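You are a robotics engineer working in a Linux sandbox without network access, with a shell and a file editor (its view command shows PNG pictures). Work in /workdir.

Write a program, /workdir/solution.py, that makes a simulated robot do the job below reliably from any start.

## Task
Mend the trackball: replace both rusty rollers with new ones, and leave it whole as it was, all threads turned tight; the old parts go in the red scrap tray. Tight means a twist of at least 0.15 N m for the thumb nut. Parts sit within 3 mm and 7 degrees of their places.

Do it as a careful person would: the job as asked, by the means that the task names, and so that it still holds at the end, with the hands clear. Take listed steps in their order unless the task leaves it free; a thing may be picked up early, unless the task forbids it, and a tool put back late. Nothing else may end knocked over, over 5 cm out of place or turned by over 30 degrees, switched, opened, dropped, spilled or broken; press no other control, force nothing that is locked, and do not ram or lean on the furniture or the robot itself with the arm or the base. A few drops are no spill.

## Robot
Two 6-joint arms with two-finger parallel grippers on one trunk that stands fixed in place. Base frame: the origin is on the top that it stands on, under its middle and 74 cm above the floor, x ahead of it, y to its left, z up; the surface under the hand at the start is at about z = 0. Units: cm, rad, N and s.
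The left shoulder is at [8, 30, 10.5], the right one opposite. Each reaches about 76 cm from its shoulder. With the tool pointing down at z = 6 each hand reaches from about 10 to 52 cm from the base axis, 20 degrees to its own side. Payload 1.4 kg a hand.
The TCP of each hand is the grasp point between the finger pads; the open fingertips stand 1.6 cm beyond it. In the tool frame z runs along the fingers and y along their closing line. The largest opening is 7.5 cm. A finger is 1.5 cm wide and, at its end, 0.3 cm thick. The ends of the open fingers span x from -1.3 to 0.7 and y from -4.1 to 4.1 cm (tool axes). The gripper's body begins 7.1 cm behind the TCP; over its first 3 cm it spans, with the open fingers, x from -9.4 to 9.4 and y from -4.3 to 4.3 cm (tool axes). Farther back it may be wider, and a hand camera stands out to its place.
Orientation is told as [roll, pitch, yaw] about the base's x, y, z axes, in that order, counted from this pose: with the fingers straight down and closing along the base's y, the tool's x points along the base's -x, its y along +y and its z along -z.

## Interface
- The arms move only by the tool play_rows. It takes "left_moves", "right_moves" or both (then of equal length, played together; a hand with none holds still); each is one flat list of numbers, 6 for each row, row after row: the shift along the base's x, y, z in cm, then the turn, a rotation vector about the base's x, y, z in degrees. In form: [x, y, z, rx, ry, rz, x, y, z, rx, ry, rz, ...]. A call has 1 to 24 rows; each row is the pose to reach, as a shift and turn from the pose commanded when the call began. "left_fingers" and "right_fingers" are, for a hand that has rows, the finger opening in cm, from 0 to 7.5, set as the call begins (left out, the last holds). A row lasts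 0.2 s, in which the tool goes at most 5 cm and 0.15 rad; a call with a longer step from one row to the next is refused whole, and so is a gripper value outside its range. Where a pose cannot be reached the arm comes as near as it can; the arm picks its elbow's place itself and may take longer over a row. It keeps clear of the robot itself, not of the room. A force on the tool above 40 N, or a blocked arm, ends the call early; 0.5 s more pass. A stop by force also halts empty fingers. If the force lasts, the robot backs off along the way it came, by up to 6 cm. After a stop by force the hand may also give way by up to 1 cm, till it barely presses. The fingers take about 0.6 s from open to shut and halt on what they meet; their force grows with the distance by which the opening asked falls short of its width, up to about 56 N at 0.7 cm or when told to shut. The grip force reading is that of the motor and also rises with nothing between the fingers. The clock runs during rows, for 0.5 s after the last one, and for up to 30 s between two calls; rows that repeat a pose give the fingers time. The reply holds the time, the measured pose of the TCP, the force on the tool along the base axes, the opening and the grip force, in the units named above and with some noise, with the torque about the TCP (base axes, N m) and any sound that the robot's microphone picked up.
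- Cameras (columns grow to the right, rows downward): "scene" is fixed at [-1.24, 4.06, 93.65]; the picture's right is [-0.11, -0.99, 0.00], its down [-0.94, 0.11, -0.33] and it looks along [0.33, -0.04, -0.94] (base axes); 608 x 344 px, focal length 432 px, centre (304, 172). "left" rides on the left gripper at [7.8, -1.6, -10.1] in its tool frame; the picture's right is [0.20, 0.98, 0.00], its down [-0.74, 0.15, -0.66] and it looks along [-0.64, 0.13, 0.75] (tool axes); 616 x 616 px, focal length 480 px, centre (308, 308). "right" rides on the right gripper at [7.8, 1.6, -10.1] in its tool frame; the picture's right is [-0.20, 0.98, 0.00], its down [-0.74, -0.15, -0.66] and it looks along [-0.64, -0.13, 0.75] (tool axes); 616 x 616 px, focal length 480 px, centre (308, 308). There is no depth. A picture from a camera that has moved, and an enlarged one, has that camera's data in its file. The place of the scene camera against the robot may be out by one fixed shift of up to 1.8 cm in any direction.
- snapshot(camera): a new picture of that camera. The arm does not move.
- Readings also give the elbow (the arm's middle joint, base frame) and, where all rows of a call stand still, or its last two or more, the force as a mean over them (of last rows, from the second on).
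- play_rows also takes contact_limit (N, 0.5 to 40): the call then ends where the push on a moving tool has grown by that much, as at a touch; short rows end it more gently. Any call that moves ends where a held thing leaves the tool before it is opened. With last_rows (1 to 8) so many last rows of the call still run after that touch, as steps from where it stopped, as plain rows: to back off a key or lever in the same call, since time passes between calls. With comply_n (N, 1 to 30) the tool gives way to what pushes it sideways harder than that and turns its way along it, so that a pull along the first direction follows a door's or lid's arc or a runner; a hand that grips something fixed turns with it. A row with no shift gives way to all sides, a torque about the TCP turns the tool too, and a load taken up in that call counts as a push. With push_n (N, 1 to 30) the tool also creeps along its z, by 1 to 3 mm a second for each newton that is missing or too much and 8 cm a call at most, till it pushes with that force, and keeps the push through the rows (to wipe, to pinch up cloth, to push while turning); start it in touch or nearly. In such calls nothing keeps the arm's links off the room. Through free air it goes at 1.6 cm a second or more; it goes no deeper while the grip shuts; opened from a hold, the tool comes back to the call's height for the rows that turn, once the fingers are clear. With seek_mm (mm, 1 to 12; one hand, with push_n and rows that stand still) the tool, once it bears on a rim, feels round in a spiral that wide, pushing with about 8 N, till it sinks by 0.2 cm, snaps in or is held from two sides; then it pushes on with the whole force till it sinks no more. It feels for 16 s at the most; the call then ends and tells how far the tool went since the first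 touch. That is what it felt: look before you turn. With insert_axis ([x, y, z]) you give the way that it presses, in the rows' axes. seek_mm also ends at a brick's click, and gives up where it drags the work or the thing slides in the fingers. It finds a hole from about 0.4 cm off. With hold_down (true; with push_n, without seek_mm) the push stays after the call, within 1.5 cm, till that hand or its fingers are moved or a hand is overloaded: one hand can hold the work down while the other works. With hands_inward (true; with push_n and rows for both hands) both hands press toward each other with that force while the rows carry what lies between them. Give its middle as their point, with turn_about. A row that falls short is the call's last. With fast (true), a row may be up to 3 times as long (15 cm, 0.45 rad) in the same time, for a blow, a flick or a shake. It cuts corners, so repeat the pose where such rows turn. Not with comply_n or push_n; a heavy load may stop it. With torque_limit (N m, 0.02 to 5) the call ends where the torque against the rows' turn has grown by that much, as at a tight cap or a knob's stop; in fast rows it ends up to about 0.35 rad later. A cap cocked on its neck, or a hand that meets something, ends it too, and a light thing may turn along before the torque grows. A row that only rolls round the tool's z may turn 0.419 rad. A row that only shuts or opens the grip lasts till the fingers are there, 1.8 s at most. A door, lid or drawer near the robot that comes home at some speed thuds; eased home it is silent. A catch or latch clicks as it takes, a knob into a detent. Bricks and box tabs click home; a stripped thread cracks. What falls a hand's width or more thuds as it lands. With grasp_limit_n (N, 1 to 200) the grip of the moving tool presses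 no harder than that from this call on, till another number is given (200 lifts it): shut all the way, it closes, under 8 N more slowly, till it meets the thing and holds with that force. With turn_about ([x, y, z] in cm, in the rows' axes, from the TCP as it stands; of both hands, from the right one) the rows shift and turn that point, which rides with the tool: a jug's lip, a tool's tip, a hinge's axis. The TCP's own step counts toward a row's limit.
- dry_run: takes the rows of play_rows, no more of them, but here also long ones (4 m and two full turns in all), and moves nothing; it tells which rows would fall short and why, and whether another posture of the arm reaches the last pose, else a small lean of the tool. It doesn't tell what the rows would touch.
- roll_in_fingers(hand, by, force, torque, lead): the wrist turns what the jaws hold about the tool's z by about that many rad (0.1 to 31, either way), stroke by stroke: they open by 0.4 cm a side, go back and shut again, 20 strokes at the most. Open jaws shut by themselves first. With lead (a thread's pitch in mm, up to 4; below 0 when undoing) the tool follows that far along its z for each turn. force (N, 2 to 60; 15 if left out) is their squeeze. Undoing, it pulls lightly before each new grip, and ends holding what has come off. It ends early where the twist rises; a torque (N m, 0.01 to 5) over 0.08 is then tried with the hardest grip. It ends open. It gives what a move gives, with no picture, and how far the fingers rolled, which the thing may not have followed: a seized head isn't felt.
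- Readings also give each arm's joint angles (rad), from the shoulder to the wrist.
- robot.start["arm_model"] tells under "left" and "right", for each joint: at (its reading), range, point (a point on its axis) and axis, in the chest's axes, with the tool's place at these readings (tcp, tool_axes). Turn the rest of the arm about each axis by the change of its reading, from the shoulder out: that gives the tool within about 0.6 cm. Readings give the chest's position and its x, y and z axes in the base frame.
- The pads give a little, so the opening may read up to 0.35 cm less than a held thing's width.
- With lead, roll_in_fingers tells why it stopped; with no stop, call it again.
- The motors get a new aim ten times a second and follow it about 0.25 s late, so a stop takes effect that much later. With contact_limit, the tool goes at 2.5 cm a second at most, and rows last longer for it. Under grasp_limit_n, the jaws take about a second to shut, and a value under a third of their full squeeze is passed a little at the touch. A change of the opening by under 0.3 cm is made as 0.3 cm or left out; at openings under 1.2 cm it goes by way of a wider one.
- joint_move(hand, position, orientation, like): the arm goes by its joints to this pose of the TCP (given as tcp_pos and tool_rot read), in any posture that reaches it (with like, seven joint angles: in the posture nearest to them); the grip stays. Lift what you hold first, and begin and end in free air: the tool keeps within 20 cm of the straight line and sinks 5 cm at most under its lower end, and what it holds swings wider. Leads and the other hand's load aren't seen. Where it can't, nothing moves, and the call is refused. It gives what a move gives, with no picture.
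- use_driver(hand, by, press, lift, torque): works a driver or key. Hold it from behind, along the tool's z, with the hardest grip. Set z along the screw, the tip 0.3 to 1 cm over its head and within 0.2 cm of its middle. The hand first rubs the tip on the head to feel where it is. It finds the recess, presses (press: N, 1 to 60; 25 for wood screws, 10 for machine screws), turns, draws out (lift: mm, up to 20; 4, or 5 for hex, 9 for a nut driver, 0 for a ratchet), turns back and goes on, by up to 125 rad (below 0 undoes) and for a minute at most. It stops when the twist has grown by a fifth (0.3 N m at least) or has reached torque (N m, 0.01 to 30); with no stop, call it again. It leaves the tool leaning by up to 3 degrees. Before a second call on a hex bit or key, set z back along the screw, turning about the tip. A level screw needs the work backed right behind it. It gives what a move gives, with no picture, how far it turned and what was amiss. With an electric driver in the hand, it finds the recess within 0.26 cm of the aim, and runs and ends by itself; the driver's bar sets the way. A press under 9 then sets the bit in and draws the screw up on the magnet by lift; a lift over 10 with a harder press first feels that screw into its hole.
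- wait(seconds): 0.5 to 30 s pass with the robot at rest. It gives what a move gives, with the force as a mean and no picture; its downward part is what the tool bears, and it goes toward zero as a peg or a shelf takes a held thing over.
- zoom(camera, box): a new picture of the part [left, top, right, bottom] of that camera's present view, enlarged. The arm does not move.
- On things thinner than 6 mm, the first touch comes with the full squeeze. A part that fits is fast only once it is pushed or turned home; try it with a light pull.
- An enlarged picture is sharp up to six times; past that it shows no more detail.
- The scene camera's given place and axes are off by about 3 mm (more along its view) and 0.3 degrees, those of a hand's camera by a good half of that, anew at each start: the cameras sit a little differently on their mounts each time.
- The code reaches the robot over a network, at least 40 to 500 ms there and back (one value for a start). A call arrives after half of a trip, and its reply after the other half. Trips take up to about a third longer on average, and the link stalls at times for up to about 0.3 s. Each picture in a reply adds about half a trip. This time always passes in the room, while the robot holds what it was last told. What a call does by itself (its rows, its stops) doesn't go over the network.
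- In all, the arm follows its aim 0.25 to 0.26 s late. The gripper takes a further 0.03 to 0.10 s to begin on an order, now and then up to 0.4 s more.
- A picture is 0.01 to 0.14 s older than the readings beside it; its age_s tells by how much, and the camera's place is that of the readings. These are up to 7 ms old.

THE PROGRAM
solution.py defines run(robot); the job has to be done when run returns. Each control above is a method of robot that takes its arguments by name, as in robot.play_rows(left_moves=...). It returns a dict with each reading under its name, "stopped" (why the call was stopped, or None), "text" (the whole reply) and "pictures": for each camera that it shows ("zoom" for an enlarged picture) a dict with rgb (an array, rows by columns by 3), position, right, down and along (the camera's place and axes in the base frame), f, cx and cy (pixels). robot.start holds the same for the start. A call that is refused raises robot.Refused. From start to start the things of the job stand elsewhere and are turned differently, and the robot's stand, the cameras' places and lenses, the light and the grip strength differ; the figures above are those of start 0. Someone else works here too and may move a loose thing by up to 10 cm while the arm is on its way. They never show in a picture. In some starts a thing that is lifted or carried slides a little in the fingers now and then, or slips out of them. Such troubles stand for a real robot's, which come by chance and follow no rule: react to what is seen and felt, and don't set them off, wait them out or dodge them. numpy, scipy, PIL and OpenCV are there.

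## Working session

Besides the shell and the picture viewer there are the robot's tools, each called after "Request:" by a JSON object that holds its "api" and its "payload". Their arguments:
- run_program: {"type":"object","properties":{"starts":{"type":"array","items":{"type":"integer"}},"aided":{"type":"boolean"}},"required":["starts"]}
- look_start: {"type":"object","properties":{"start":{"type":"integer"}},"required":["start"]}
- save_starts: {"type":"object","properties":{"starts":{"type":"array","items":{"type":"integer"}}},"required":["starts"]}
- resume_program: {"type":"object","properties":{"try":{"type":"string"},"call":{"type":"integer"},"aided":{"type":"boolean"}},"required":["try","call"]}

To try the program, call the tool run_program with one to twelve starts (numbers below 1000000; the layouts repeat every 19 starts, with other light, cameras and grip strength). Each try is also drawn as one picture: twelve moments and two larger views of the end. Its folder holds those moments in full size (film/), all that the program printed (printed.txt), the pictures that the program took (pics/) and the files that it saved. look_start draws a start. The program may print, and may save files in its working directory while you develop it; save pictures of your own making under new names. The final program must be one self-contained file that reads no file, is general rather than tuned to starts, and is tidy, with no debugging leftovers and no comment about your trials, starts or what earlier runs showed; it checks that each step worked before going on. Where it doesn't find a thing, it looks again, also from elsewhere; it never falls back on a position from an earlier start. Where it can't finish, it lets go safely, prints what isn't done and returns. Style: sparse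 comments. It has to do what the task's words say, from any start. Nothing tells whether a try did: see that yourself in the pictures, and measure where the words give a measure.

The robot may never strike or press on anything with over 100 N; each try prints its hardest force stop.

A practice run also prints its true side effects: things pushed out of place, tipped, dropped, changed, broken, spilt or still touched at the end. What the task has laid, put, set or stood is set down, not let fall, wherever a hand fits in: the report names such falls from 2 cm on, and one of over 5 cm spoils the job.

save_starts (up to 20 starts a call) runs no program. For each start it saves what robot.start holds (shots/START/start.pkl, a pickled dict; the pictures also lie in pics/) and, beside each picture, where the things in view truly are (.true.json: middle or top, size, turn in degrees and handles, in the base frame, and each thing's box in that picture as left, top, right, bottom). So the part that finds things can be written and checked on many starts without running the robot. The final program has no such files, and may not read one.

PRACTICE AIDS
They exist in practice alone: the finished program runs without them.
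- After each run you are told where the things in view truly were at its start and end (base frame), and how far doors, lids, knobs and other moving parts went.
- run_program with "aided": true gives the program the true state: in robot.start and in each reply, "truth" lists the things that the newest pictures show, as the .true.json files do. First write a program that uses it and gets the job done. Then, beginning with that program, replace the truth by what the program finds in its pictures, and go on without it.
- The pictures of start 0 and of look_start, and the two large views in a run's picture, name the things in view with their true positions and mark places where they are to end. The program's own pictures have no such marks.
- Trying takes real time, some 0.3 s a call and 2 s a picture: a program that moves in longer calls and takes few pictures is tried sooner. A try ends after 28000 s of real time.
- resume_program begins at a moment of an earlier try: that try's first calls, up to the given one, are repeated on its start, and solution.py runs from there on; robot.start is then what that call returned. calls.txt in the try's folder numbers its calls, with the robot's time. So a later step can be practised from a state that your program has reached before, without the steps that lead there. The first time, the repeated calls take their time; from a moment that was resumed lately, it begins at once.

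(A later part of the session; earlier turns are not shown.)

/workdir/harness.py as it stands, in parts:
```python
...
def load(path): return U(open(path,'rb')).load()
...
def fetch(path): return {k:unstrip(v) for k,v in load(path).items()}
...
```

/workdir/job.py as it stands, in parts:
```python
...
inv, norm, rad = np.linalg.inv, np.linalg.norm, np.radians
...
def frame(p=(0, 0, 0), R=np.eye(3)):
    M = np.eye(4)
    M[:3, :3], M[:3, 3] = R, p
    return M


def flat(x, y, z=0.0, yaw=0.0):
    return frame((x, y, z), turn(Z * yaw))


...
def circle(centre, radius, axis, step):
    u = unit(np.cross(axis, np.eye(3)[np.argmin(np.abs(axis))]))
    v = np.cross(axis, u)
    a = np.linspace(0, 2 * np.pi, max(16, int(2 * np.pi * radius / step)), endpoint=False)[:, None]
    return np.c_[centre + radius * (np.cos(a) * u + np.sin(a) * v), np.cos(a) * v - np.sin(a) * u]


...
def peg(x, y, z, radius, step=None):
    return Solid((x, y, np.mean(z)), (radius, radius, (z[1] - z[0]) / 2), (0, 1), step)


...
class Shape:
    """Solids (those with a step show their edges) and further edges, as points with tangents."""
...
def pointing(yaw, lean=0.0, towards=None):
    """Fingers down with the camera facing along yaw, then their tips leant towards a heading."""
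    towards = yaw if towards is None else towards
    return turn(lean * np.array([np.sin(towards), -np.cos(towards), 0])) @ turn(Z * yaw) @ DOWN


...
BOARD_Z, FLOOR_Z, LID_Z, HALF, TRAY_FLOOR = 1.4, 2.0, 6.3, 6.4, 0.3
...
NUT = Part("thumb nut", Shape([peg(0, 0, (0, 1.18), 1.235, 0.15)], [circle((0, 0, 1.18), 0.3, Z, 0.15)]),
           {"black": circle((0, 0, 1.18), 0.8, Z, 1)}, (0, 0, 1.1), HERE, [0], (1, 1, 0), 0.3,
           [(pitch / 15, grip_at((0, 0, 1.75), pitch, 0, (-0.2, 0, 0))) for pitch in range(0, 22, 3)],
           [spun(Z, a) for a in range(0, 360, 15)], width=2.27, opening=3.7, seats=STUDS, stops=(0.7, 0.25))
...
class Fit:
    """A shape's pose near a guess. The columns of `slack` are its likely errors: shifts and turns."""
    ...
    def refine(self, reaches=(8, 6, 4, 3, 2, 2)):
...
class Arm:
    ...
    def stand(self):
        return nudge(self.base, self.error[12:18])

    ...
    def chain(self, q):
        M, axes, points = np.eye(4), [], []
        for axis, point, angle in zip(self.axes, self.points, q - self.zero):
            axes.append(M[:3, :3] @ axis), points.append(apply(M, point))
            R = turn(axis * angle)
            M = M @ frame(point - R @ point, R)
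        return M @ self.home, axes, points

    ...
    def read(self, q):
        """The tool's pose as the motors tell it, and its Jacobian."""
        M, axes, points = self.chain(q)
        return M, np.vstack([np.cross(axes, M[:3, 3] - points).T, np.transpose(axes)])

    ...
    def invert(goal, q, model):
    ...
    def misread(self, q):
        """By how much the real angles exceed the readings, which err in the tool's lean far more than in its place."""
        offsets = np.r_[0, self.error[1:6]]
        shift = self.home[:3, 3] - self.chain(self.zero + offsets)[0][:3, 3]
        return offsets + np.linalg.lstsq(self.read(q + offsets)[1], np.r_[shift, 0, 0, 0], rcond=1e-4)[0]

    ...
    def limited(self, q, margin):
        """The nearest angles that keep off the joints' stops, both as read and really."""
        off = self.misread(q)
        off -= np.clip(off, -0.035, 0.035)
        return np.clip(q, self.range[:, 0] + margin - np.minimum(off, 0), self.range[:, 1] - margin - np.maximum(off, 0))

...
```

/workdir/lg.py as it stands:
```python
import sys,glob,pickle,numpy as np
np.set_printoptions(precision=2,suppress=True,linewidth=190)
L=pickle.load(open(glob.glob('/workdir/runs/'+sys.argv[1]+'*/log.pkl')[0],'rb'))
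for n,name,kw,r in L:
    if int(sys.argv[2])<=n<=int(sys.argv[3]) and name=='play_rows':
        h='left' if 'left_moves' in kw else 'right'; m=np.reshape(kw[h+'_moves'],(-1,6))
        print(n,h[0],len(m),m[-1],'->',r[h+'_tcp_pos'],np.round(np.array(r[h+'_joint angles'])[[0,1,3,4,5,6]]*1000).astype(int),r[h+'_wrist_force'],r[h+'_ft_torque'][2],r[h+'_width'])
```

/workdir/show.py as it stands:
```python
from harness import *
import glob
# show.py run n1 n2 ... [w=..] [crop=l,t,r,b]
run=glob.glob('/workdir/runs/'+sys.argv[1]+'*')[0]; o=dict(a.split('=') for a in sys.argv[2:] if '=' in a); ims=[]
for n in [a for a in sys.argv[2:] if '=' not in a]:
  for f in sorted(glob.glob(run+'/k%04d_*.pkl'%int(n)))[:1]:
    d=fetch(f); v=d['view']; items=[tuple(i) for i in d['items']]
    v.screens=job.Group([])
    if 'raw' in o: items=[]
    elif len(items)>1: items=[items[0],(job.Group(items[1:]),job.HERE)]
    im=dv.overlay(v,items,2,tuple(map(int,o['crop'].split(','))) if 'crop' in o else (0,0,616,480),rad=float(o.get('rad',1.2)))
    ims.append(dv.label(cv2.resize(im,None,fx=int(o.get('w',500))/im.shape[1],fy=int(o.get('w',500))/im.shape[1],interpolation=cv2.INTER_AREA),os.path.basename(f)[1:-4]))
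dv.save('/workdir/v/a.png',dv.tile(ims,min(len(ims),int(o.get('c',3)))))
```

```bash
cd /workdir; awk '/CHECKPOINT 17/{p=1} p' runs/033_start83/trace.txt | cut -c1-190 | head -75
```

```text
#560 CHECKPOINT 17 t=902
#560 STEP 17 turning the nuts on tight
#561   travel left (-2.09 -11.76 7.63 y-59 l0) 5.8s
#562   locate thumb nut 0.65/1.00 [-0.06 0.10 0.10 -0.3 -0.3 0.0] (-1.99 -11.89 1.43 y-0)  case 0.58/89[0.10 0.15 -0.16 0.3 0.1 0.3] ar 0.62/186[0.03 0.00 -0.08 0.1 0.0 0.0]
#568    settle z5.18 [0.05 0.09 -0.21] -> [0.07 0.01 -0.07 0.1 -0.1 -0.6] n5 F[-6.0, 8.3, -2.9] T[-0.02, 0.0, 0.05] w3.68 g0
#569   locate thumb nut 0.65/1.00 [-0.01 0.02 0.07 0.2 1.4 -0.0] (-1.96 -11.91 1.43 y0)  case 0.60/58[0.06 0.08 -0.05 0.1 0.0 0.1] ar 0.67/67[-0.00 0.01 -0.03 0.1 -0.0 -0.0]
#576    settle z3.68 [0.09 -0.03 0.16] -> [-0.01 0.06 -0.13 0.4 -0.1 -0.5] n6 F[0.2, 0.4, 0.5] T[-0.04, -0.02, 0.05] w3.68 g0
#577   locate thumb nut 0.61/1.00 [0.08 -0.02 0.03 -0.4 1.3 0.0] (-1.85 -11.96 1.41 y-0)  case - ar -
#588    settle z3.16 [0.12 0.20 -0.27] -> [-0.18 0.28 -0.27 0.9 0.2 -1.1] n10 F[-0.1, 0.0, 1.7] T[0.05, 0.07, -0.01] w3.68 g0
#589    grip (0, 30) (-1.88 -12.04 3.46 y-58 l1) F[-4.5, 6.2, -0.6] T[-0.02, -0.08, 0.01] w2.24 g24
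#592   load thumb nut 0.52/0.61 [-0.16 -0.11 0.16 0.6 -1.4 0.0] (-1.85 -12.19 3.76 y-60) w2.24 case 0.83/116[-0.02 0.04 0.01 0.0 0.0 0.1] ar 0.63/210[0.04 0.00 -0.17 0.2 0.0 -0.1]
#593   travel left (6.80 -6.82 11.31 y-45 l6) 3.1s
#594   load thumb nut 0.62/0.61 [-0.19 0.05 0.18 0.5 -1.9 -0.0] (7.13 -7.12 8.86 y-47) w2.24 case 0.76/73[-0.09 -0.00 -0.10 0.1 0.2 0.0] ar -
#595    settle z9.95 [-0.91 0.93 0.48] -> [-0.91 0.93 0.48 2.5 2.1 -1.0] n0 F[-9.0, 8.7, -4.2] T[-0.07, -0.04, 0.02] w2.24 g26
#595 MISHAP Mishap: the hand was stopped on its way down
#595 RECOVER {'keep': True}
#596   load thumb nut 0.64/0.61 [0.00 -0.01 0.03 -0.1 0.3 0.0] (6.06 -5.92 7.07 y-47) w2.24 case 0.70/111[0.03 0.10 0.05 -0.0 -0.0 0.1] ar -
#597 MISHAP Mishap: a place is out of the arm's reach
#597 RECOVER {'keep': True}
#598   load thumb nut 0.65/0.61 [-0.16 0.02 0.18 0.4 -2.2 -0.0] (10.02 -9.59 9.24 y-46) w2.24 case - ar 0.56/45[0.00 0.00 -0.03 0.1 0.0 -0.1]
#599 MISHAP Mishap: a place is out of the arm's reach
#599 RECOVER {'keep': False}
#600   load thumb nut 0.65/0.61 [0.00 -0.01 0.01 -0.0 -0.2 -0.0] (10.85 -10.42 9.80 y-46) w2.24 case - ar 0.57/49[-0.03 -0.02 -0.03 0.1 0.0 -0.2]
#602   travel left (1.88 -11.70 6.43 y-102 l5) 4.4s
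#603 !! play_rows stopped in row 6 (left hand): the force on the tool changed by as much as was asked; the commanded pose now lies on the row's line, as far along as the tool got stopped in 
#604    grip (3.4400000000000004,) (1.99 -11.78 4.01 y-101 l5) F[2.5, -4.6, -0.2] T[0.03, -0.03, 0.03] w3.44 g0
#606   travel left (0.09 -9.81 13.32 y-52 l9) 3.0s
#607   peer (array([  1.95, -12.01]), 0) case 0.73/121[-0.16 -0.01 -0.06 0.1 0.2 -0.0] ar 0.65/253[0.02 -0.02 -0.08 0.2 -0.0 -0.1]
#607   spot thumb nut ('0.70/1.00', '(1.88 -11.42 1.62 y0)') 0.7s
#608   travel left (2.98 -12.70 8.22 y-45 l5) 4.7s
#609   locate thumb nut 0.65/1.00 [-0.01 -0.06 0.04 -0.8 0.1 0.0] (1.89 -11.49 1.41 y0)  case 0.62/85[-0.04 -0.01 -0.09 0.1 0.1 0.0] ar 0.65/195[-0.01 0.01 -0.03 0.1 -0.0 -0.2]
#612    settle z5.16 [-0.20 0.16 -0.72] -> [0.03 -0.03 -0.12 -0.4 0.4 0.3] n2 F[-7.0, 7.6, -2.3] T[-0.05, -0.03, 0.0] w3.72 g0
#613   locate thumb nut 0.64/1.00 [0.02 -0.00 0.11 0.3 0.3 0.0] (1.97 -11.53 1.43 y0)  case 0.60/136[0.02 0.02 -0.03 0.0 0.0 0.2] ar 0.70/160[0.08 0.01 -0.08 0.0 -0.0 -0.0]
#618    settle z3.68 [-0.16 0.14 -0.11] -> [0.02 -0.07 -0.08 -0.2 0.0 -0.0] n4 F[4.3, -6.3, 0.2] T[0.05, -0.03, 0.04] w3.72 g0
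#619   locate thumb nut 0.63/0.95 [0.05 -0.02 -0.06 -0.4 0.4 0.0] (2.01 -11.54 1.39 y0)  case 0.64/127[0.02 -0.04 -0.01 -0.1 -0.0 0.1] ar 0.68/122[-0.02 0.01 -0.08 0.1 0.1 -0.1]
#621    settle z3.14 [0.07 -0.01 -0.00] -> [0.02 0.04 -0.07 -0.4 0.7 0.6] n1 F[-0.5, 2.7, -2.7] T[-0.05, 0.08, -0.02] w3.72 g0
#622    grip (0, 30) (1.84 -11.37 3.19 y-46 l1) F[-3.9, 4.6, 0.1] T[-0.07, 0.0, -0.01] w2.20 g24
#625   load thumb nut 0.54/0.54 [-0.19 0.02 0.40 0.5 5.2 0.1] (2.40 -11.57 3.63 y-45) w2.20 case 0.60/151[0.04 0.07 0.03 0.0 -0.0 0.2] ar 0.69/163[0.09 0.01 -0.08 0.0 -0.0 0.0]
#627   travel left (4.77 -5.58 11.88 y66 l6) 8.5s
#628   load thumb nut 0.60/0.54 [-0.01 0.00 0.02 0.1 0.2 -0.0] (4.78 -5.08 9.75 y66) w2.20 case 0.66/471[-0.12 -0.07 -0.06 0.1 0.2 0.0] ar 0.68/244[-0.01 -0.02 0.05 -0.2 0.0 -0.1]
#632    settle z9.73 [0.03 -0.04 -0.32] -> [0.02 -0.02 -0.01 -0.5 0.4 0.1] n3 F[7.4, -5.2, 2.3] T[-0.03, 0.11, -0.09] w2.20 g31
#633   load thumb nut 0.56/0.55 [-0.01 0.00 0.01 0.0 0.1 -0.0] (4.98 -5.02 7.70 y66) w2.20 case 0.60/353[0.01 -0.02 0.15 -0.2 -0.1 -0.0] ar 0.66/124[0.01 0.01 0.00 -0.0 0.0 0.0]
#643    settle z9.30 [0.06 -0.05 -0.27] -> [0.08 -0.03 0.17 -0.4 -0.0 0.1] n9 F[3.1, -1.9, 2.5] T[0.08, 0.0, 0.0] w2.20 g31
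#644   load thumb nut 0.60/0.55 [-0.01 0.00 0.01 0.0 0.1 0.0] (4.86 -5.02 7.08 y66) w2.20 case 0.59/342[0.05 0.02 0.10 -0.1 -0.1 0.0] ar 0.69/122[0.01 0.00 0.01 -0.0 -0.0 0.0]
#648    settle z9.05 [0.09 -0.18 -0.04] -> [0.02 0.01 0.06 -0.3 -0.2 0.0] n3 F[4.4, -2.8, 1.6] T[0.07, -0.01, 0.02] w2.20 g32
#651    wind -3.80 [-0.12 0.18 0.18 -0.3 0.6 -0.2] F[5.4, -5.3, 1.4] T[0.05, -0.02, 0.05] w2.20 g31
#653    stud [-0.42 -0.02  2.78] (5.55 -4.72 9.32 y-152 l6) F[-1.5, 1.4, -1.1] T[-0.04, 0.0, -0.02] w2.20 g31
#655    stud [-0.4  -0.05  3.04] (5.54 -4.76 9.63 y-152 l6) F[-4.4, 4.1, -3.0] T[-0.05, -0.06, -0.02] w2.20 g31
#657    stud [-0.22 -0.13  3.21] (5.56 -4.80 10.04 y-152 l6) F[-3.4, 4.3, -2.6] T[-0.05, -0.03, -0.01] w2.20 g31
#660   load thumb nut 0.61/0.56 [-0.00 0.01 -0.00 0.1 0.1 -0.0] (4.90 -5.34 10.49 y-152) w2.20 case 0.69/296[-0.07 0.02 -0.09 0.1 0.2 0.1] ar 0.70/143[0.01 0.01 0.01 -0.1 0.0 0.0]
#662   travel left (4.95 -5.57 11.98 y66 l7) 9.2s
#663   load thumb nut 0.57/0.54 [-0.00 0.00 0.01 0.0 -0.0 -0.0] (4.99 -5.03 9.84 y66) w2.20 case 0.65/477[-0.10 -0.06 -0.03 0.0 0.2 -0.0] ar 0.68/258[-0.00 -0.01 0.05 -0.2 0.0 -0.1]
#667    settle z9.76 [-0.06 -0.04 -0.25] -> [-0.02 -0.03 0.04 -0.2 0.0 0.1] n3 F[-3.0, 1.7, -0.9] T[0.03, -0.08, 0.05] w2.20 g31
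#668   load thumb nut 0.58/0.56 [-0.00 -0.00 0.00 0.0 -0.1 -0.0] (5.02 -5.12 7.68 y66) w2.20 case 0.61/352[-0.03 -0.10 0.14 -0.2 -0.1 -0.1] ar 0.73/121[0.01 0.01 0.01 0.0 -0.1 0.0]
#679    settle z9.31 [-0.03 0.03 -0.41] -> [0.21 -0.10 -0.15 -0.9 -0.2 0.2] n10 F[2.6, -1.0, 2.3] T[-0.02, 0.04, -0.02] w2.20 g31
#680   load thumb nut 0.60/0.56 [-0.00 -0.00 0.00 -0.0 0.1 0.0] (4.87 -4.91 7.39 y66) w2.20 case 0.60/355[0.05 -0.01 0.11 -0.1 -0.2 0.0] ar 0.62/124[0.01 0.00 0.01 -0.1 0.0 0.0]
#691    settle z9.06 [0.03 -0.14 -0.25] -> [0.39 -0.25 -0.14 -0.9 -1.0 0.0] n10 F[-3.8, 2.3, -1.3] T[0.02, -0.02, 0.01] w2.20 g32
#694    wind -3.80 [-0.05 -0.01 0.27 -0.6 0.6 0.2] F[5.8, -6.5, 2.5] T[0.05, 0.03, 0.09] w2.20 g31
#696    stud [-0.55  0.05  2.36] (5.52 -4.76 8.89 y-152 l7) F[-1.8, 2.5, -1.6] T[-0.06, 0.01, -0.03] w2.20 g30
#699    stud [-0.49 -0.11  3.06] (5.60 -4.87 9.62 y-152 l7) F[0.1, -0.4, -0.7] T[-0.08, -0.03, -0.03] w2.20 g31
#700    stud [-0.5  -0.11  3.07] (5.61 -4.87 9.62 y-152 l7) F[0.1, -0.4, -0.7] T[-0.08, -0.03, -0.03] w2.20 g31
#703   load thumb nut 0.57/0.60 [0.14 -0.00 0.19 -0.7 -0.2 0.1] (5.14 -5.41 9.88 y-151) w2.20 case 0.60/291[-0.03 0.12 -0.06 0.2 0.1 0.2] ar 0.66/151[0.02 0.02 0.02 -0.1 0.0 0.1]
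#705   travel left (4.83 -5.45 12.02 y66 l6) 9.3s
#706   load thumb nut 0.63/0.60 [-0.13 0.05 0.15 1.2 -0.0 -0.1] (4.82 -4.85 9.58 y66) w2.20 case 0.63/464[-0.09 -0.00 0.01 -0.0 0.2 0.2] ar 0.64/225[-0.01 -0.03 0.05 -0.2 -0.0 -0.2]
#715    settle z10.11 [-0.05 -0.07 -0.26] -> [0.07 -0.03 0.07 -0.5 0.1 0.3] n8 F[2.0, -0.6, -0.1] T[0.07, 0.04, -0.02] w2.20 g31
#716   load thumb nut 0.63/0.60 [-0.00 0.00 0.01 0.1 0.0 -0.0] (4.83 -4.85 7.57 y66) w2.20 case 0.59/376[0.01 0.02 0.04 -0.0 -0.0 0.1] ar 0.62/144[0.00 -0.01 0.01 -0.1 0.0 -0.1]
#720    settle z9.67 [0.01 -0.11 -0.19] -> [-0.00 -0.01 0.11 -0.3 -0.1 0.0] n3 F[3.5, -1.9, 1.6] T[0.08, 0.02, 0.01] w2.20 g31
#721   load thumb nut 0.64/0.60 [-0.01 0.00 0.01 0.1 0.0 -0.0] (4.86 -4.91 7.04 y66) w2.20 case 0.58/380[-0.01 0.01 0.01 -0.0 0.0 0.1] ar 0.65/124[0.01 -0.01 0.01 -0.0 -0.0 -0.0]
#729    settle z9.43 [-0.03 -0.11 -0.12] -> [0.03 -0.04 0.10 -0.4 -0.1 -0.1] n7 F[2.3, -2.7, 2.2] T[0.05, 0.01, -0.02] w2.20 g31
#732    wind -3.80 [-0.05 -0.02 -0.05 -0.6 0.6 0.2] F[4.4, -5.1, 2.1] T[0.03, -0.02, 0.05] w2.20 g31
#734    stud [-0.43  0.23  2.6 ] (5.37 -4.57 9.17 y-152 l7) F[0.7, -1.4, -1.6] T[-0.04, -0.02, 0.0] w2.20 g30
#736    stud [-0.41  0.15  2.96] (5.40 -4.64 9.56 y-152 l7) F[-0.9, 1.5, -1.7] T[-0.04, -0.03, -0.04] w2.20 g31
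#738    stud [-0.32  0.01  3.34] (5.45 -4.63 9.95 y-152 l7) F[2.0, -1.3, -1.1] T[-0.05, -0.02, 0.01] w2.20 g31
#741   load thumb nut 0.62/0.60 [-0.01 0.00 0.01 0.0 -0.1 -0.0] (4.80 -5.22 10.01 y-151) w2.20 case 0.59/298[0.02 0.12 -0.00 0.2 0.0 0.2] ar 0.69/149[-0.00 -0.00 -0.00 -0.0 0.0 -0.1]
#743   travel left (5.14 -6.16 12.38 y66 l5) 9.2s
```

```bash
cd /workdir; python lg.py 033_start83 586 602; python - <<'E'
from harness import *
from job import *
j=load('runs/033_start83/cp_17.pkl')[1][1]
a=j.arms[0]; np.set_printoptions(precision=3)
print(a.error[:6],a.error[12:18],a.lag,a.shoulder)
for z in (7,9,11,13):
    M=frame((5,-5,z),pointing(rad(-45)))
    q=a.invert(M,a.q,a.true); print(z,q,a.misread(q),a.limited(q,0.02)-q)
E
```

```text
586 l 1 [-0.44  0.16  0.1  -0.02  1.66 -0.39] -> [28.75, -4.39, 3.8] [ 960  752 1134 1237 1496  -38] [-3.5, 3.1, -1.5] 0.01 3.68
587 l 1 [ 0.28 -0.28 -0.09 -0.21 -1.33 -0.85] -> [28.92, -4.56, 3.91] [ 963  752 1129 1234 1504  -47] [-3.2, 4.1, -1.0] 0.06 3.68
588 l 1 [ 0.08  0.15 -0.46  0.23 -0.02  1.35] -> [29.13, -4.72, 3.83] [ 962  752 1129 1222 1504  -35] [-0.1, 0.0, 1.7] -0.01 3.68
589 l 2 [ 0.   -0.26  0.57 -0.79  0.5   0.83] -> [29.01, -4.69, 3.86] [ 960  752 1129 1227 1503  -24] [-4.5, 6.2, -0.6] 0.01 2.24
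590 l 3 [-0.06 -0.04  1.71 -0.41 -0.23  0.68] -> [29.06, -4.74, 4.98] [ 960  750 1089 1267 1503  -14] [-1.3, 1.6, -1.7] -0.05 2.24
591 l 2 [-0.07  0.06  1.44  0.23 -0.24 -0.43] -> [28.97, -4.58, 6.46] [ 960  747 1035 1328 1504  -16] [-4.2, 5.5, -3.5] -0.01 2.24
593 l 7 [ 8.95  5.83  4.38 -2.07 -3.03 12.39] -> [37.76, 0.79, 11.61] [ 724  770  782 1475 1513  -30] [-4.8, 4.8, -3.4] 0.02 2.24
595 l 5 [-1.12  0.58 -1.99  3.76  3.13 -0.52] -> [36.78, 1.71, 9.8] [ 728  785  836 1489 1524  -31] [-9.0, 8.7, -4.2] 0.02 2.24
597 l 8 [ 3.49 -3.04  2.28 -7.88 -7.64  1.33] -> [40.19, -1.42, 11.98] [ 726  845  630 1450 1520  -16] [-10.0, 7.8, -5.4] 0.03 2.24
599 l 2 [ 0.72 -0.69  0.45 -1.82 -1.42  0.95] -> [41.05, -2.09, 12.58] [ 724  871  559 1452 1518   -5] [-8.5, 7.9, -5.1] -0.04 2.24
601 l 1 [ 0.56 -0.49  0.55 -1.54 -1.37  0.67] -> [41.63, -2.57, 12.83] [ 723  878  536 1435 1518    7] [6.6, -5.8, 3.0] 0.01 2.24
602 l 16 [ -8.9   -1.57  -5.65  19.25   3.22 -58.95] -> [32.74, -4.16, 6.57] [ 979  871  824 1482 1578 -761] [4.9, -6.0, 2.5] 0.03 2.24
[-0.011  0.012  0.011  0.001  0.048 -0.013] [-0.992 -1.683  0.036  0.003 -0.013 -0.01 ] [[-0.005 -0.012 -0.011 -0.006 -0.007 -0.006]
 [ 0.001  0.007  0.008  0.008  0.004  0.001]] [-24.754  22.247   6.607]
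7 [ 0.719  0.721  1.049  1.354  1.512 -0.032] [ 0.01   0.052 -0.08   0.053  0.048 -0.002] [0. 0. 0. 0. 0. 0.]
9 [ 0.718  0.729  0.957  1.439  1.512 -0.033] [ 0.01   0.059 -0.092  0.058  0.048 -0.002] [0. 0. 0. 0. 0. 0.]
11 [ 0.718  0.747  0.845  1.532  1.512 -0.033] [ 0.01   0.069 -0.111  0.067  0.048 -0.002] [ 0.     0.     0.    -0.048  0.     0.   ]
13 [ 0.717  0.784  0.697  1.642  1.512 -0.034] [ 0.01   0.088 -0.149  0.086  0.048 -0.002] [ 0.     0.     0.    -0.177  0.     0.   ]
```

```bash
cd /workdir; python show.py 033_start83 577 592 594 600 619 625 633 716 w=310 c=4 crop=208,150,408,350 rad=0.7; cp v/a.png v/b.png;  python show.py 033_start83 577 592 594 600 619 625 633 716 w=310 c=4 crop=208,150,408,350 raw=1; python - <<'E'
import cv2,numpy as np
a=cv2.imread('/workdir/v/a.png');b=cv2.imread('/workdir/v/b.png')
a=(255*(a/255.)**0.55).astype(np.uint8)
cv2.imwrite('/workdir/v/a.png',np.vstack([b,a]))
E
awk '/CHECKPOINT 16/{p=1} p' runs/033_start83/trace.txt | grep " load \|grip (0, 30" | cut -c1-110 | awk 'NR<8 || NR>28' | head -60
```

```text
#463    grip (0, 30) (-4.37 12.11 3.14 y-30 l0) F[-3.7, 1.2, 0.8] T[-0.02, -0.04, -0.03] w2.28 g25
#466   load thumb nut 0.54/0.55 [-0.04 -0.14 0.11 -0.9 -0.2 -0.0] (-4.03 11.92 3.90 y-30) w2.24 case 0.50/144[
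#468   load thumb nut 0.54/0.55 [-0.00 0.00 0.00 0.1 0.3 -0.0] (-5.26 4.90 9.57 y68) w2.24 case 0.66/273[-0.00
#471   load thumb nut 0.55/0.55 [-0.00 0.00 0.00 0.1 0.1 -0.0] (-5.10 4.89 7.68 y68) w2.24 case 0.65/196[-0.01
#475   load thumb nut 0.56/0.55 [0.00 0.00 0.00 0.0 -0.0 0.0] (-5.11 4.89 7.14 y68) w2.24 case 0.63/215[0.02 -
#589    grip (0, 30) (-1.88 -12.04 3.46 y-58 l1) F[-4.5, 6.2, -0.6] T[-0.02, -0.08, 0.01] w2.24 g24
#592   load thumb nut 0.52/0.61 [-0.16 -0.11 0.16 0.6 -1.4 0.0] (-1.85 -12.19 3.76 y-60) w2.24 case 0.83/116[-
#774   load thumb nut 0.63/0.60 [-0.01 -0.00 0.00 0.0 -0.1 -0.0] (4.87 -5.34 10.52 y-151) w2.20 case 0.60/292[
#775   load thumb nut 0.63/0.60 [-0.00 0.00 0.00 0.0 -0.1 -0.0] (4.88 -5.34 10.52 y-151) w2.20 case 0.60/299[0
#779   load thumb nut 0.65/0.60 [-0.00 0.00 0.01 0.0 0.1 -0.0] (5.40 -5.48 10.01 y67) w2.20 case 0.64/455[-0.0
#784   load thumb nut 0.64/0.61 [-0.00 0.00 0.01 0.0 0.0 0.0] (4.91 -5.04 7.57 y66) w2.20 case 0.60/400[-0.02 
#788   load thumb nut 0.64/0.61 [-0.00 0.00 0.00 0.0 -0.0 -0.0] (4.96 -4.96 7.20 y66) w2.20 case 0.58/356[0.03
#806   load thumb nut 0.61/0.61 [-0.00 -0.00 0.00 -0.0 -0.1 -0.0] (5.08 -5.42 10.90 y-151) w2.20 case 0.63/310
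#809   load thumb nut 0.65/0.60 [-0.00 0.00 0.00 0.0 0.0 -0.0] (5.48 -5.62 10.05 y66) w2.20 case 0.64/474[-0.0
#821   load thumb nut 0.64/0.61 [-0.00 0.00 0.00 -0.0 -0.0 0.0] (4.70 -4.70 7.78 y66) w2.20 case 0.62/435[0.03
#833   load thumb nut 0.64/0.61 [-0.00 0.00 0.00 -0.0 0.0 0.0] (4.65 -4.76 7.22 y67) w2.20 case 0.62/389[0.02 
#851   load thumb nut 0.61/0.61 [-0.01 0.00 0.00 0.0 0.0 -0.0] (5.24 -5.47 11.05 y-152) w2.20 case 0.63/307[0.
#854   load thumb nut 0.65/0.61 [0.00 0.00 0.00 0.0 -0.1 -0.0] (5.19 -5.41 9.98 y66) w2.20 case 0.64/483[-0.08
#862   load thumb nut 0.63/0.60 [-0.00 0.00 0.00 -0.0 -0.0 -0.0] (4.94 -4.93 7.56 y67) w2.20 case 0.61/376[0.0
#865   load thumb nut 0.64/0.60 [-0.00 0.00 0.00 0.0 0.1 0.0] (4.90 -5.00 7.23 y67) w2.20 case 0.60/387[-0.03 
#879   load thumb nut 0.63/0.60 [-0.00 -0.00 -0.01 0.0 -0.3 -0.0] (4.94 -5.32 10.62 y-151) w2.20 case 0.62/300
#882   load thumb nut 0.65/0.60 [-0.00 0.00 -0.00 0.0 -0.1 -0.0] (5.13 -5.58 9.96 y67) w2.20 case 0.65/476[-0.
#888   load thumb nut 0.63/0.60 [0.00 0.00 0.00 0.0 -0.1 -0.0] (4.81 -5.13 7.53 y66) w2.20 case 0.62/406[-0.01
#899   load thumb nut 0.64/0.60 [-0.00 0.00 0.00 0.0 0.0 0.0] (4.98 -5.20 7.33 y67) w2.20 case 0.59/361[0.00 -
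#919   load thumb nut 0.62/0.60 [-0.01 0.00 -0.00 0.0 -0.2 -0.0] (4.73 -5.58 11.06 y-152) w2.20 case 0.66/315[
#920   load thumb nut 0.63/0.60 [-0.00 -0.00 0.00 -0.0 -0.2 -0.0] (4.73 -5.58 11.05 y-151) w2.20 case 0.68/314
#924   load thumb nut 0.65/0.60 [-0.00 0.00 0.00 0.0 -0.1 -0.0] (5.24 -5.46 9.97 y66) w2.20 case 0.66/484[-0.0
#935   load thumb nut 0.64/0.60 [0.00 0.00 0.00 0.0 -0.0 -0.0] (4.84 -5.08 7.59 y66) w2.20 case 0.63/395[-0.07
#937   load thumb nut 0.64/0.60 [-0.00 -0.00 0.00 -0.0 -0.0 0.0] (4.94 -5.03 7.14 y67) w2.20 case 0.61/385[-0.
#957   load thumb nut 0.61/0.60 [0.00 -0.00 -0.00 -0.0 -0.2 -0.0] (4.91 -5.36 10.92 y-151) w2.20 case 0.63/309
#960   load thumb nut 0.65/0.60 [-0.00 0.00 0.00 -0.0 -0.0 -0.0] (5.24 -5.39 10.04 y67) w2.20 case 0.65/487[-0
#972   load thumb nut 0.66/0.60 [-0.00 0.00 0.00 0.0 -0.1 -0.0] (5.01 -4.99 8.17 y66) w2.20 case 0.64/431[0.01
#984   load thumb nut 0.67/0.60 [-0.00 -0.00 0.00 -0.0 -0.0 -0.0] (4.57 -4.71 6.98 y67) w2.20 case 0.62/407[0.
#1008   load thumb nut 0.61/0.60 [-0.00 0.00 -0.00 0.0 -0.1 -0.0] (4.92 -5.53 11.11 y-151) w2.20 case 0.65/315
#1011   load thumb nut 0.65/0.60 [0.00 0.00 0.00 -0.0 -0.2 -0.0] (4.90 -5.20 9.97 y66) w2.20 case 0.66/488[-0.
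#1023   load thumb nut 0.65/0.60 [0.00 0.00 0.00 -0.0 -0.1 -0.0] (4.83 -5.05 7.53 y67) w2.20 case 0.60/371[0.0
#1035   load thumb nut 0.64/0.60 [-0.00 -0.00 0.00 -0.0 -0.0 -0.0] (4.98 -5.02 7.22 y66) w2.20 case 0.60/355[-
#1057   load thumb nut 0.59/0.60 [-0.01 -0.00 -0.00 0.0 -0.1 -0.0] (4.89 -5.44 11.14 y-151) w2.20 case 0.65/31
#1060   load thumb nut 0.66/0.60 [0.00 0.00 0.00 0.0 -0.2 -0.0] (5.00 -5.33 9.97 y67) w2.20 case 0.66/488[-0.0
#1068   load thumb nut 0.65/0.60 [0.00 0.00 0.00 -0.0 -0.1 -0.0] (4.86 -5.14 7.65 y67) w2.20 case 0.63/387[-0.
#1078   load thumb nut 0.65/0.60 [-0.00 0.00 0.00 -0.0 -0.1 -0.0] (4.95 -5.22 7.06 y67) w2.20 case 0.62/380[-0
#1101   load thumb nut 0.61/0.60 [-0.00 0.00 -0.01 -0.0 -0.1 -0.0] (4.78 -5.35 10.20 y-151) w2.20 case 0.62/29
#1102   load thumb nut 0.62/0.61 [0.00 -0.00 -0.00 -0.0 -0.0 -0.0] (4.79 -5.35 10.21 y-151) w2.20 case 0.62/29
#1143    grip (0, 30) (-0.74 -11.43 3.11 y-60 l1) F[-1.2, 0.9, 0.3] T[0.02, -0.02, 0.04] w2.20 g31
#1146   load thumb nut 0.46/0.52 [-0.03 -0.01 -0.02 -0.1 -0.1 0.0] (-0.62 -11.62 4.18 y-60) w2.20 case 0.68/78
#1149   load thumb nut 0.52/0.52 [-0.04 -0.03 0.04 0.0 0.4 -0.0] (4.49 -4.57 9.06 y67) w2.20 case 0.63/458[-0.
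#1158   load thumb nut 0.58/0.51 [-0.00 0.01 -0.00 0.1 -0.1 -0.0] (4.93 -4.99 7.37 y67) w2.20 case 0.60/327[0.
#1164   load thumb nut 0.61/0.51 [-0.00 0.00 -0.00 0.1 0.0 -0.0] (4.94 -5.03 7.13 y67) w2.20 case 0.61/316[-0.
```

View /workdir/v/a.png

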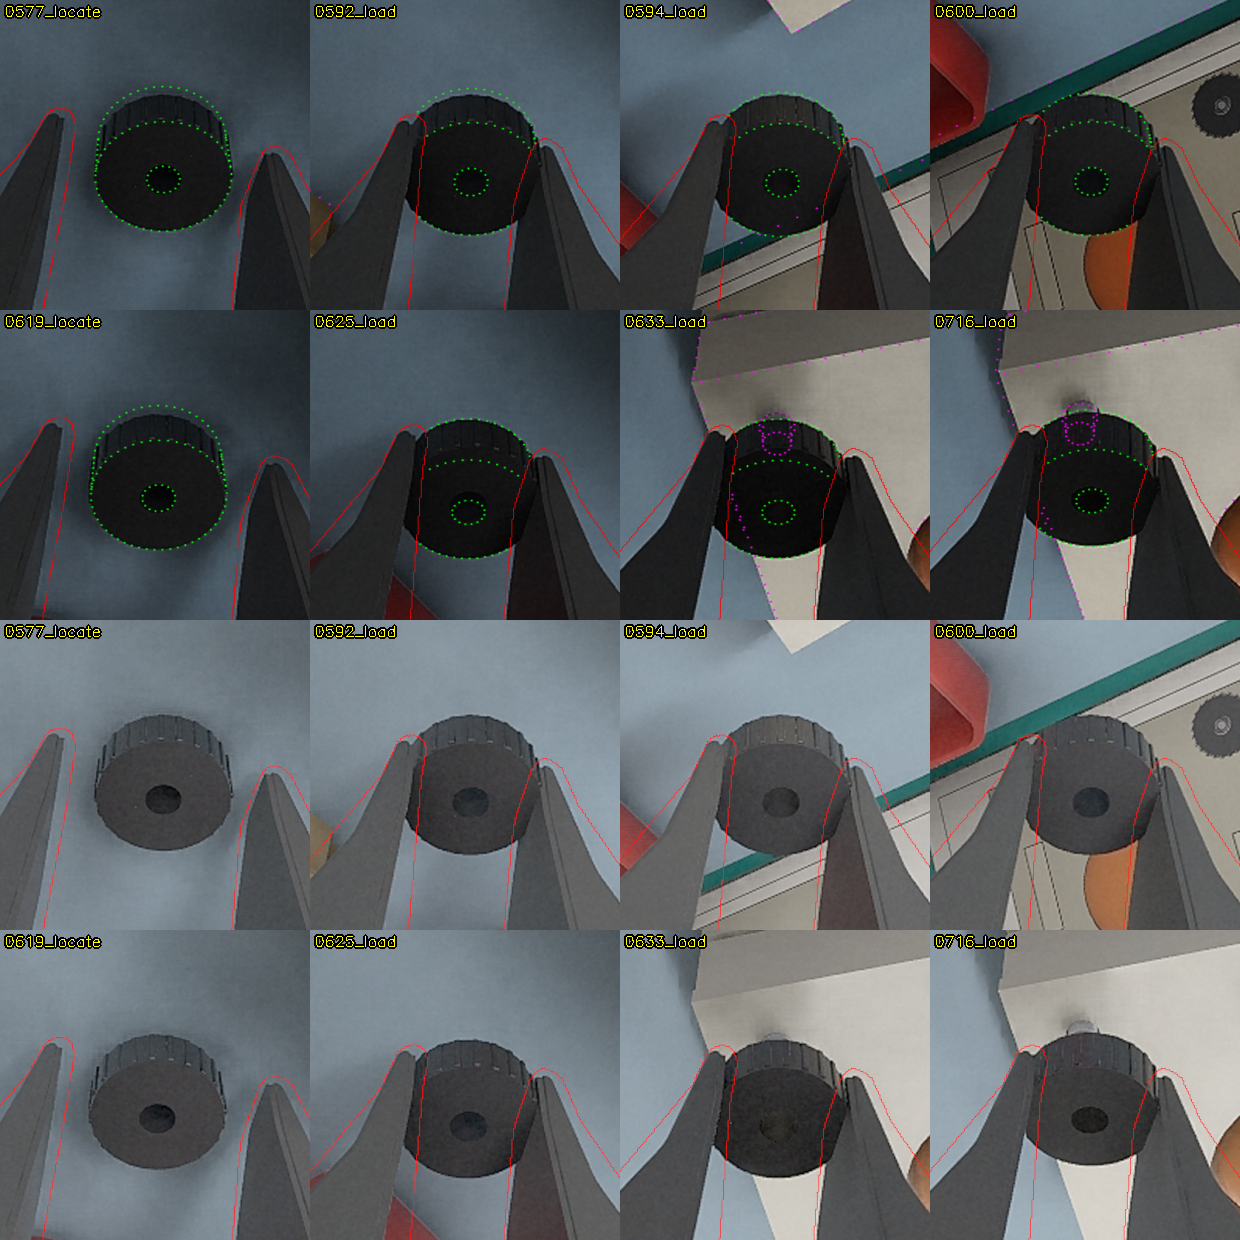

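```bash
cd /workdir; cat > t15.py <<'E'
from harness import *
from job import *
import glob
np.set_printoptions(precision=3)
def resid(views,make,ps):
    out=[]
    for v,M in views:
        sh=make(ps)
        f=Fit([v],sh,M,np.array([.05,.05,.02,.003,.003,1e-3])).refine((4,3,2,2))
        out.append(f.quality)
    return np.mean(out)
V=[];L=[]
for run in sorted(glob.glob('runs/033*')):
    f=sorted(glob.glob(run+'/k*_gauge.pkl'))[0]; d=fetch(f); V.append((d['view'],flat(*d['items'][0][1][:2,3],LID_Z)))
    fs=[f for f in sorted(glob.glob(run+'/k*_locate.pkl'))[::-1][:9]]
    n=0
    for f in fs:
        d=fetch(f)
        if d['items'][0][0] is NUT.shape and n<2 and d['items'][0][1][2,3]<2: L.append((d['view'],flat(*d['items'][0][1][:2,3],BOARD_Z))); n+=1
print(len(V),len(L))
def make(p): return Shape([peg(0,0,(p[0],p[1]),p[2],0.15)],[circle((0,0,p[1]),p[3],Z,0.15)])
p=np.array([0.28,1.18,1.235,0.3])
for k,vals in ((0,(0,.15,.2,.25,.3,.35,.4)),(1,(1.12,1.15,1.18,1.21,1.24)),(2,(1.18,1.2,1.22,1.24,1.26)),(3,(.26,.28,.3,.32,.34)),(0,(.22,.26,.3,.34))):
    sc=[]
    for x in vals:
        q=p.copy(); q[k]=x; sc.append((resid(V,make,q),resid(L,make,q)))
    sc=np.array(sc); print(k,vals,sc.T); p[k]=vals[np.argmax(sc.sum(1))]
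print(p)
E
python t15.py; python show.py 032_start60 535 537 539 542 w=310 c=4 crop=208,130,508,330 raw=1;python - <<'E'
import cv2,numpy as np
a=cv2.imread('/workdir/v/a.png');a=(255*(a/255.)**0.55).astype(np.uint8);cv2.imwrite('/workdir/v/a.png',a)
E
```

```text
11 22
0 (0, 0.15, 0.2, 0.25, 0.3, 0.35, 0.4) [[0.646 0.645 0.68  0.721 0.743 0.739 0.716]
 [0.592 0.58  0.594 0.646 0.691 0.697 0.671]]
1 (1.12, 1.15, 1.18, 1.21, 1.24) [[0.693 0.72  0.739 0.74  0.723]
 [0.617 0.669 0.697 0.7   0.676]]
2 (1.18, 1.2, 1.22, 1.24, 1.26) [[0.546 0.666 0.742 0.729 0.643]
 [0.504 0.619 0.693 0.692 0.612]]
3 (0.26, 0.28, 0.3, 0.32, 0.34) [[0.683 0.715 0.742 0.751 0.736]
 [0.628 0.659 0.693 0.711 0.698]]
0 (0.22, 0.26, 0.3, 0.34) [[0.715 0.744 0.757 0.755]
 [0.652 0.69  0.712 0.715]]
[0.34 1.21 1.22 0.32]
```

View /workdir/v/a.png

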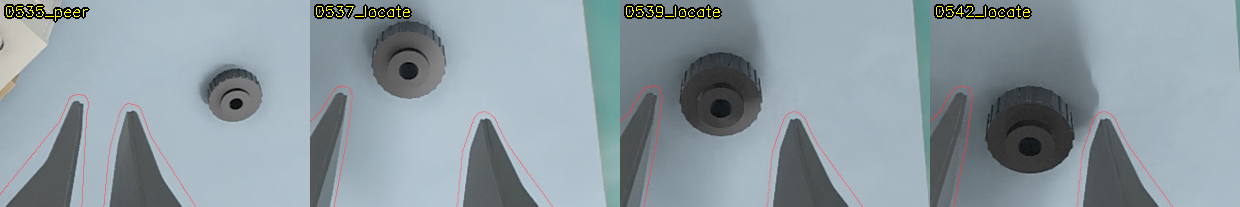

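```bash
cd /workdir; cat > t13.py <<'E'
from harness import *
from job import *
import glob
o=np.load('v/j.npy')
for run in sorted(glob.glob('runs/028*')):
    st=int(run[-2:]); cps=sorted(glob.glob(run+'/cp_*.pkl'))
    j=load(cps[-1])[1][1]
    for ia,a in enumerate(j.arms):
        s=o[(o[:,0]==ia)&(o[:,14]==st)]
        if not len(s): continue
        q=s[:,1:7]; t=s[:,7:13]; lag=t[:,3]-q[:,3]
        e=a.error[:6].copy()
        def mis(q,v):
            off=np.r_[0,e[1:]]
            so=off*(np.r_[0,0,0,1,1,1] if v in 'CE' else 1)
            shift=a.home[:3,3]-a.chain(a.zero+so)[0][:3,3]
            if v in 'BE': shift[2]=a.stand[2,3]
            if v=='D': shift=a.chain(q)[0][:3,3]-a.chain(q+off)[0][:3,3]
            return off+np.linalg.lstsq(a.read(q+off)[1],np.r_[shift,0,0,0],rcond=1e-4)[0]
        k=np.argsort(-q[:,3])[:150]
        stop=lag[k]>0.045
        m={v:np.array([q[i,3]+mis(q[i],v)[3] for i in k]) for v in 'ABCDE'}
        np.set_printoptions(precision=3)
        print(st,a.hand[0],e[1:4],'z%.2f'%a.stand[2,3],'ok',' '.join('%.2f'%m[v][lag[k]<0.02].max() for v in m),'| n%d'%stop.sum(),' '.join('%.2f-%.2f'%tuple(np.percentile(m[v][stop],(25,75))) for v in m) if stop.sum()>2 else '')
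E
python t13.py
```

```text
59 l [0.007 0.002 0.057] z-0.14 ok 1.60 1.60 1.58 1.64 1.59 | n14 1.61-1.62 1.60-1.62 1.59-1.60 1.64-1.68 1.60-1.61
59 r [0.006 0.009 0.009] z0.02 ok 1.56 1.54 1.53 1.59 1.53 | n0 
61 l [ 0.007  0.    -0.026] z0.01 ok 1.47 1.45 1.46 1.47 1.45 | n0 
61 r [0.005 0.004 0.015] z-0.14 ok 1.61 1.59 1.59 1.60 1.58 | n0 
65 l [0.004 0.012 0.035] z-0.01 ok 1.56 1.55 1.53 1.58 1.54 | n0 
65 r [ 0.008 -0.009  0.035] z-0.29 ok 1.61 1.60 1.62 1.63 1.61 | n0 
66 l [ 0.01  -0.002 -0.019] z0.06 ok 1.51 1.50 1.50 1.50 1.50 | n0 
66 r [ 0.011 -0.004  0.02 ] z-0.14 ok 1.62 1.60 1.61 1.62 1.61 | n0 
67 l [ 0.005 -0.002 -0.004] z0.03 ok 1.54 1.53 1.53 1.53 1.54 | n1 
67 r [ 0.001  0.008 -0.013] z0.14 ok 1.48 1.47 1.43 1.52 1.44 | n0 
68 l [0.001 0.006 0.025] z-0.04 ok 1.62 1.62 1.60 1.58 1.61 | n0 
68 r [-0.001  0.004 -0.004] z0.02 ok 1.51 1.51 1.51 1.51 1.51 | n0 
69 l [ 0.011 -0.01  -0.053] z0.11 ok 1.43 1.42 1.43 1.41 1.42 | n0 
69 r [0.006 0.003 0.062] z-0.38 ok 1.62 1.60 1.60 1.65 1.60 | n32 1.62-1.64 1.60-1.61 1.60-1.61 1.65-1.69 1.60-1.61
70 l [-0.001 -0.001 -0.002] z-0.19 ok 1.58 1.57 1.59 1.54 1.58 | n0 
70 r [ 0.005  0.004 -0.015] z0.07 ok 1.45 1.44 1.44 1.46 1.44 | n0 
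73 l [-0.002  0.002 -0.006] z-0.15 ok 1.50 1.50 1.50 1.50 1.49 | n0 
73 r [-0.008  0.004 -0.061] z0.05 ok 1.44 1.44 1.45 1.42 1.44 | n0 
75 l [ 0.006  0.002 -0.002] z-0.10 ok 1.55 1.53 1.53 1.54 1.53 | n0 
75 r [0.012 0.002 0.084] z-0.44 ok 1.60 1.58 1.58 1.76 1.58 | n6 1.59-1.60 1.58-1.58 1.58-1.58 1.62-1.72 1.58-1.58
```

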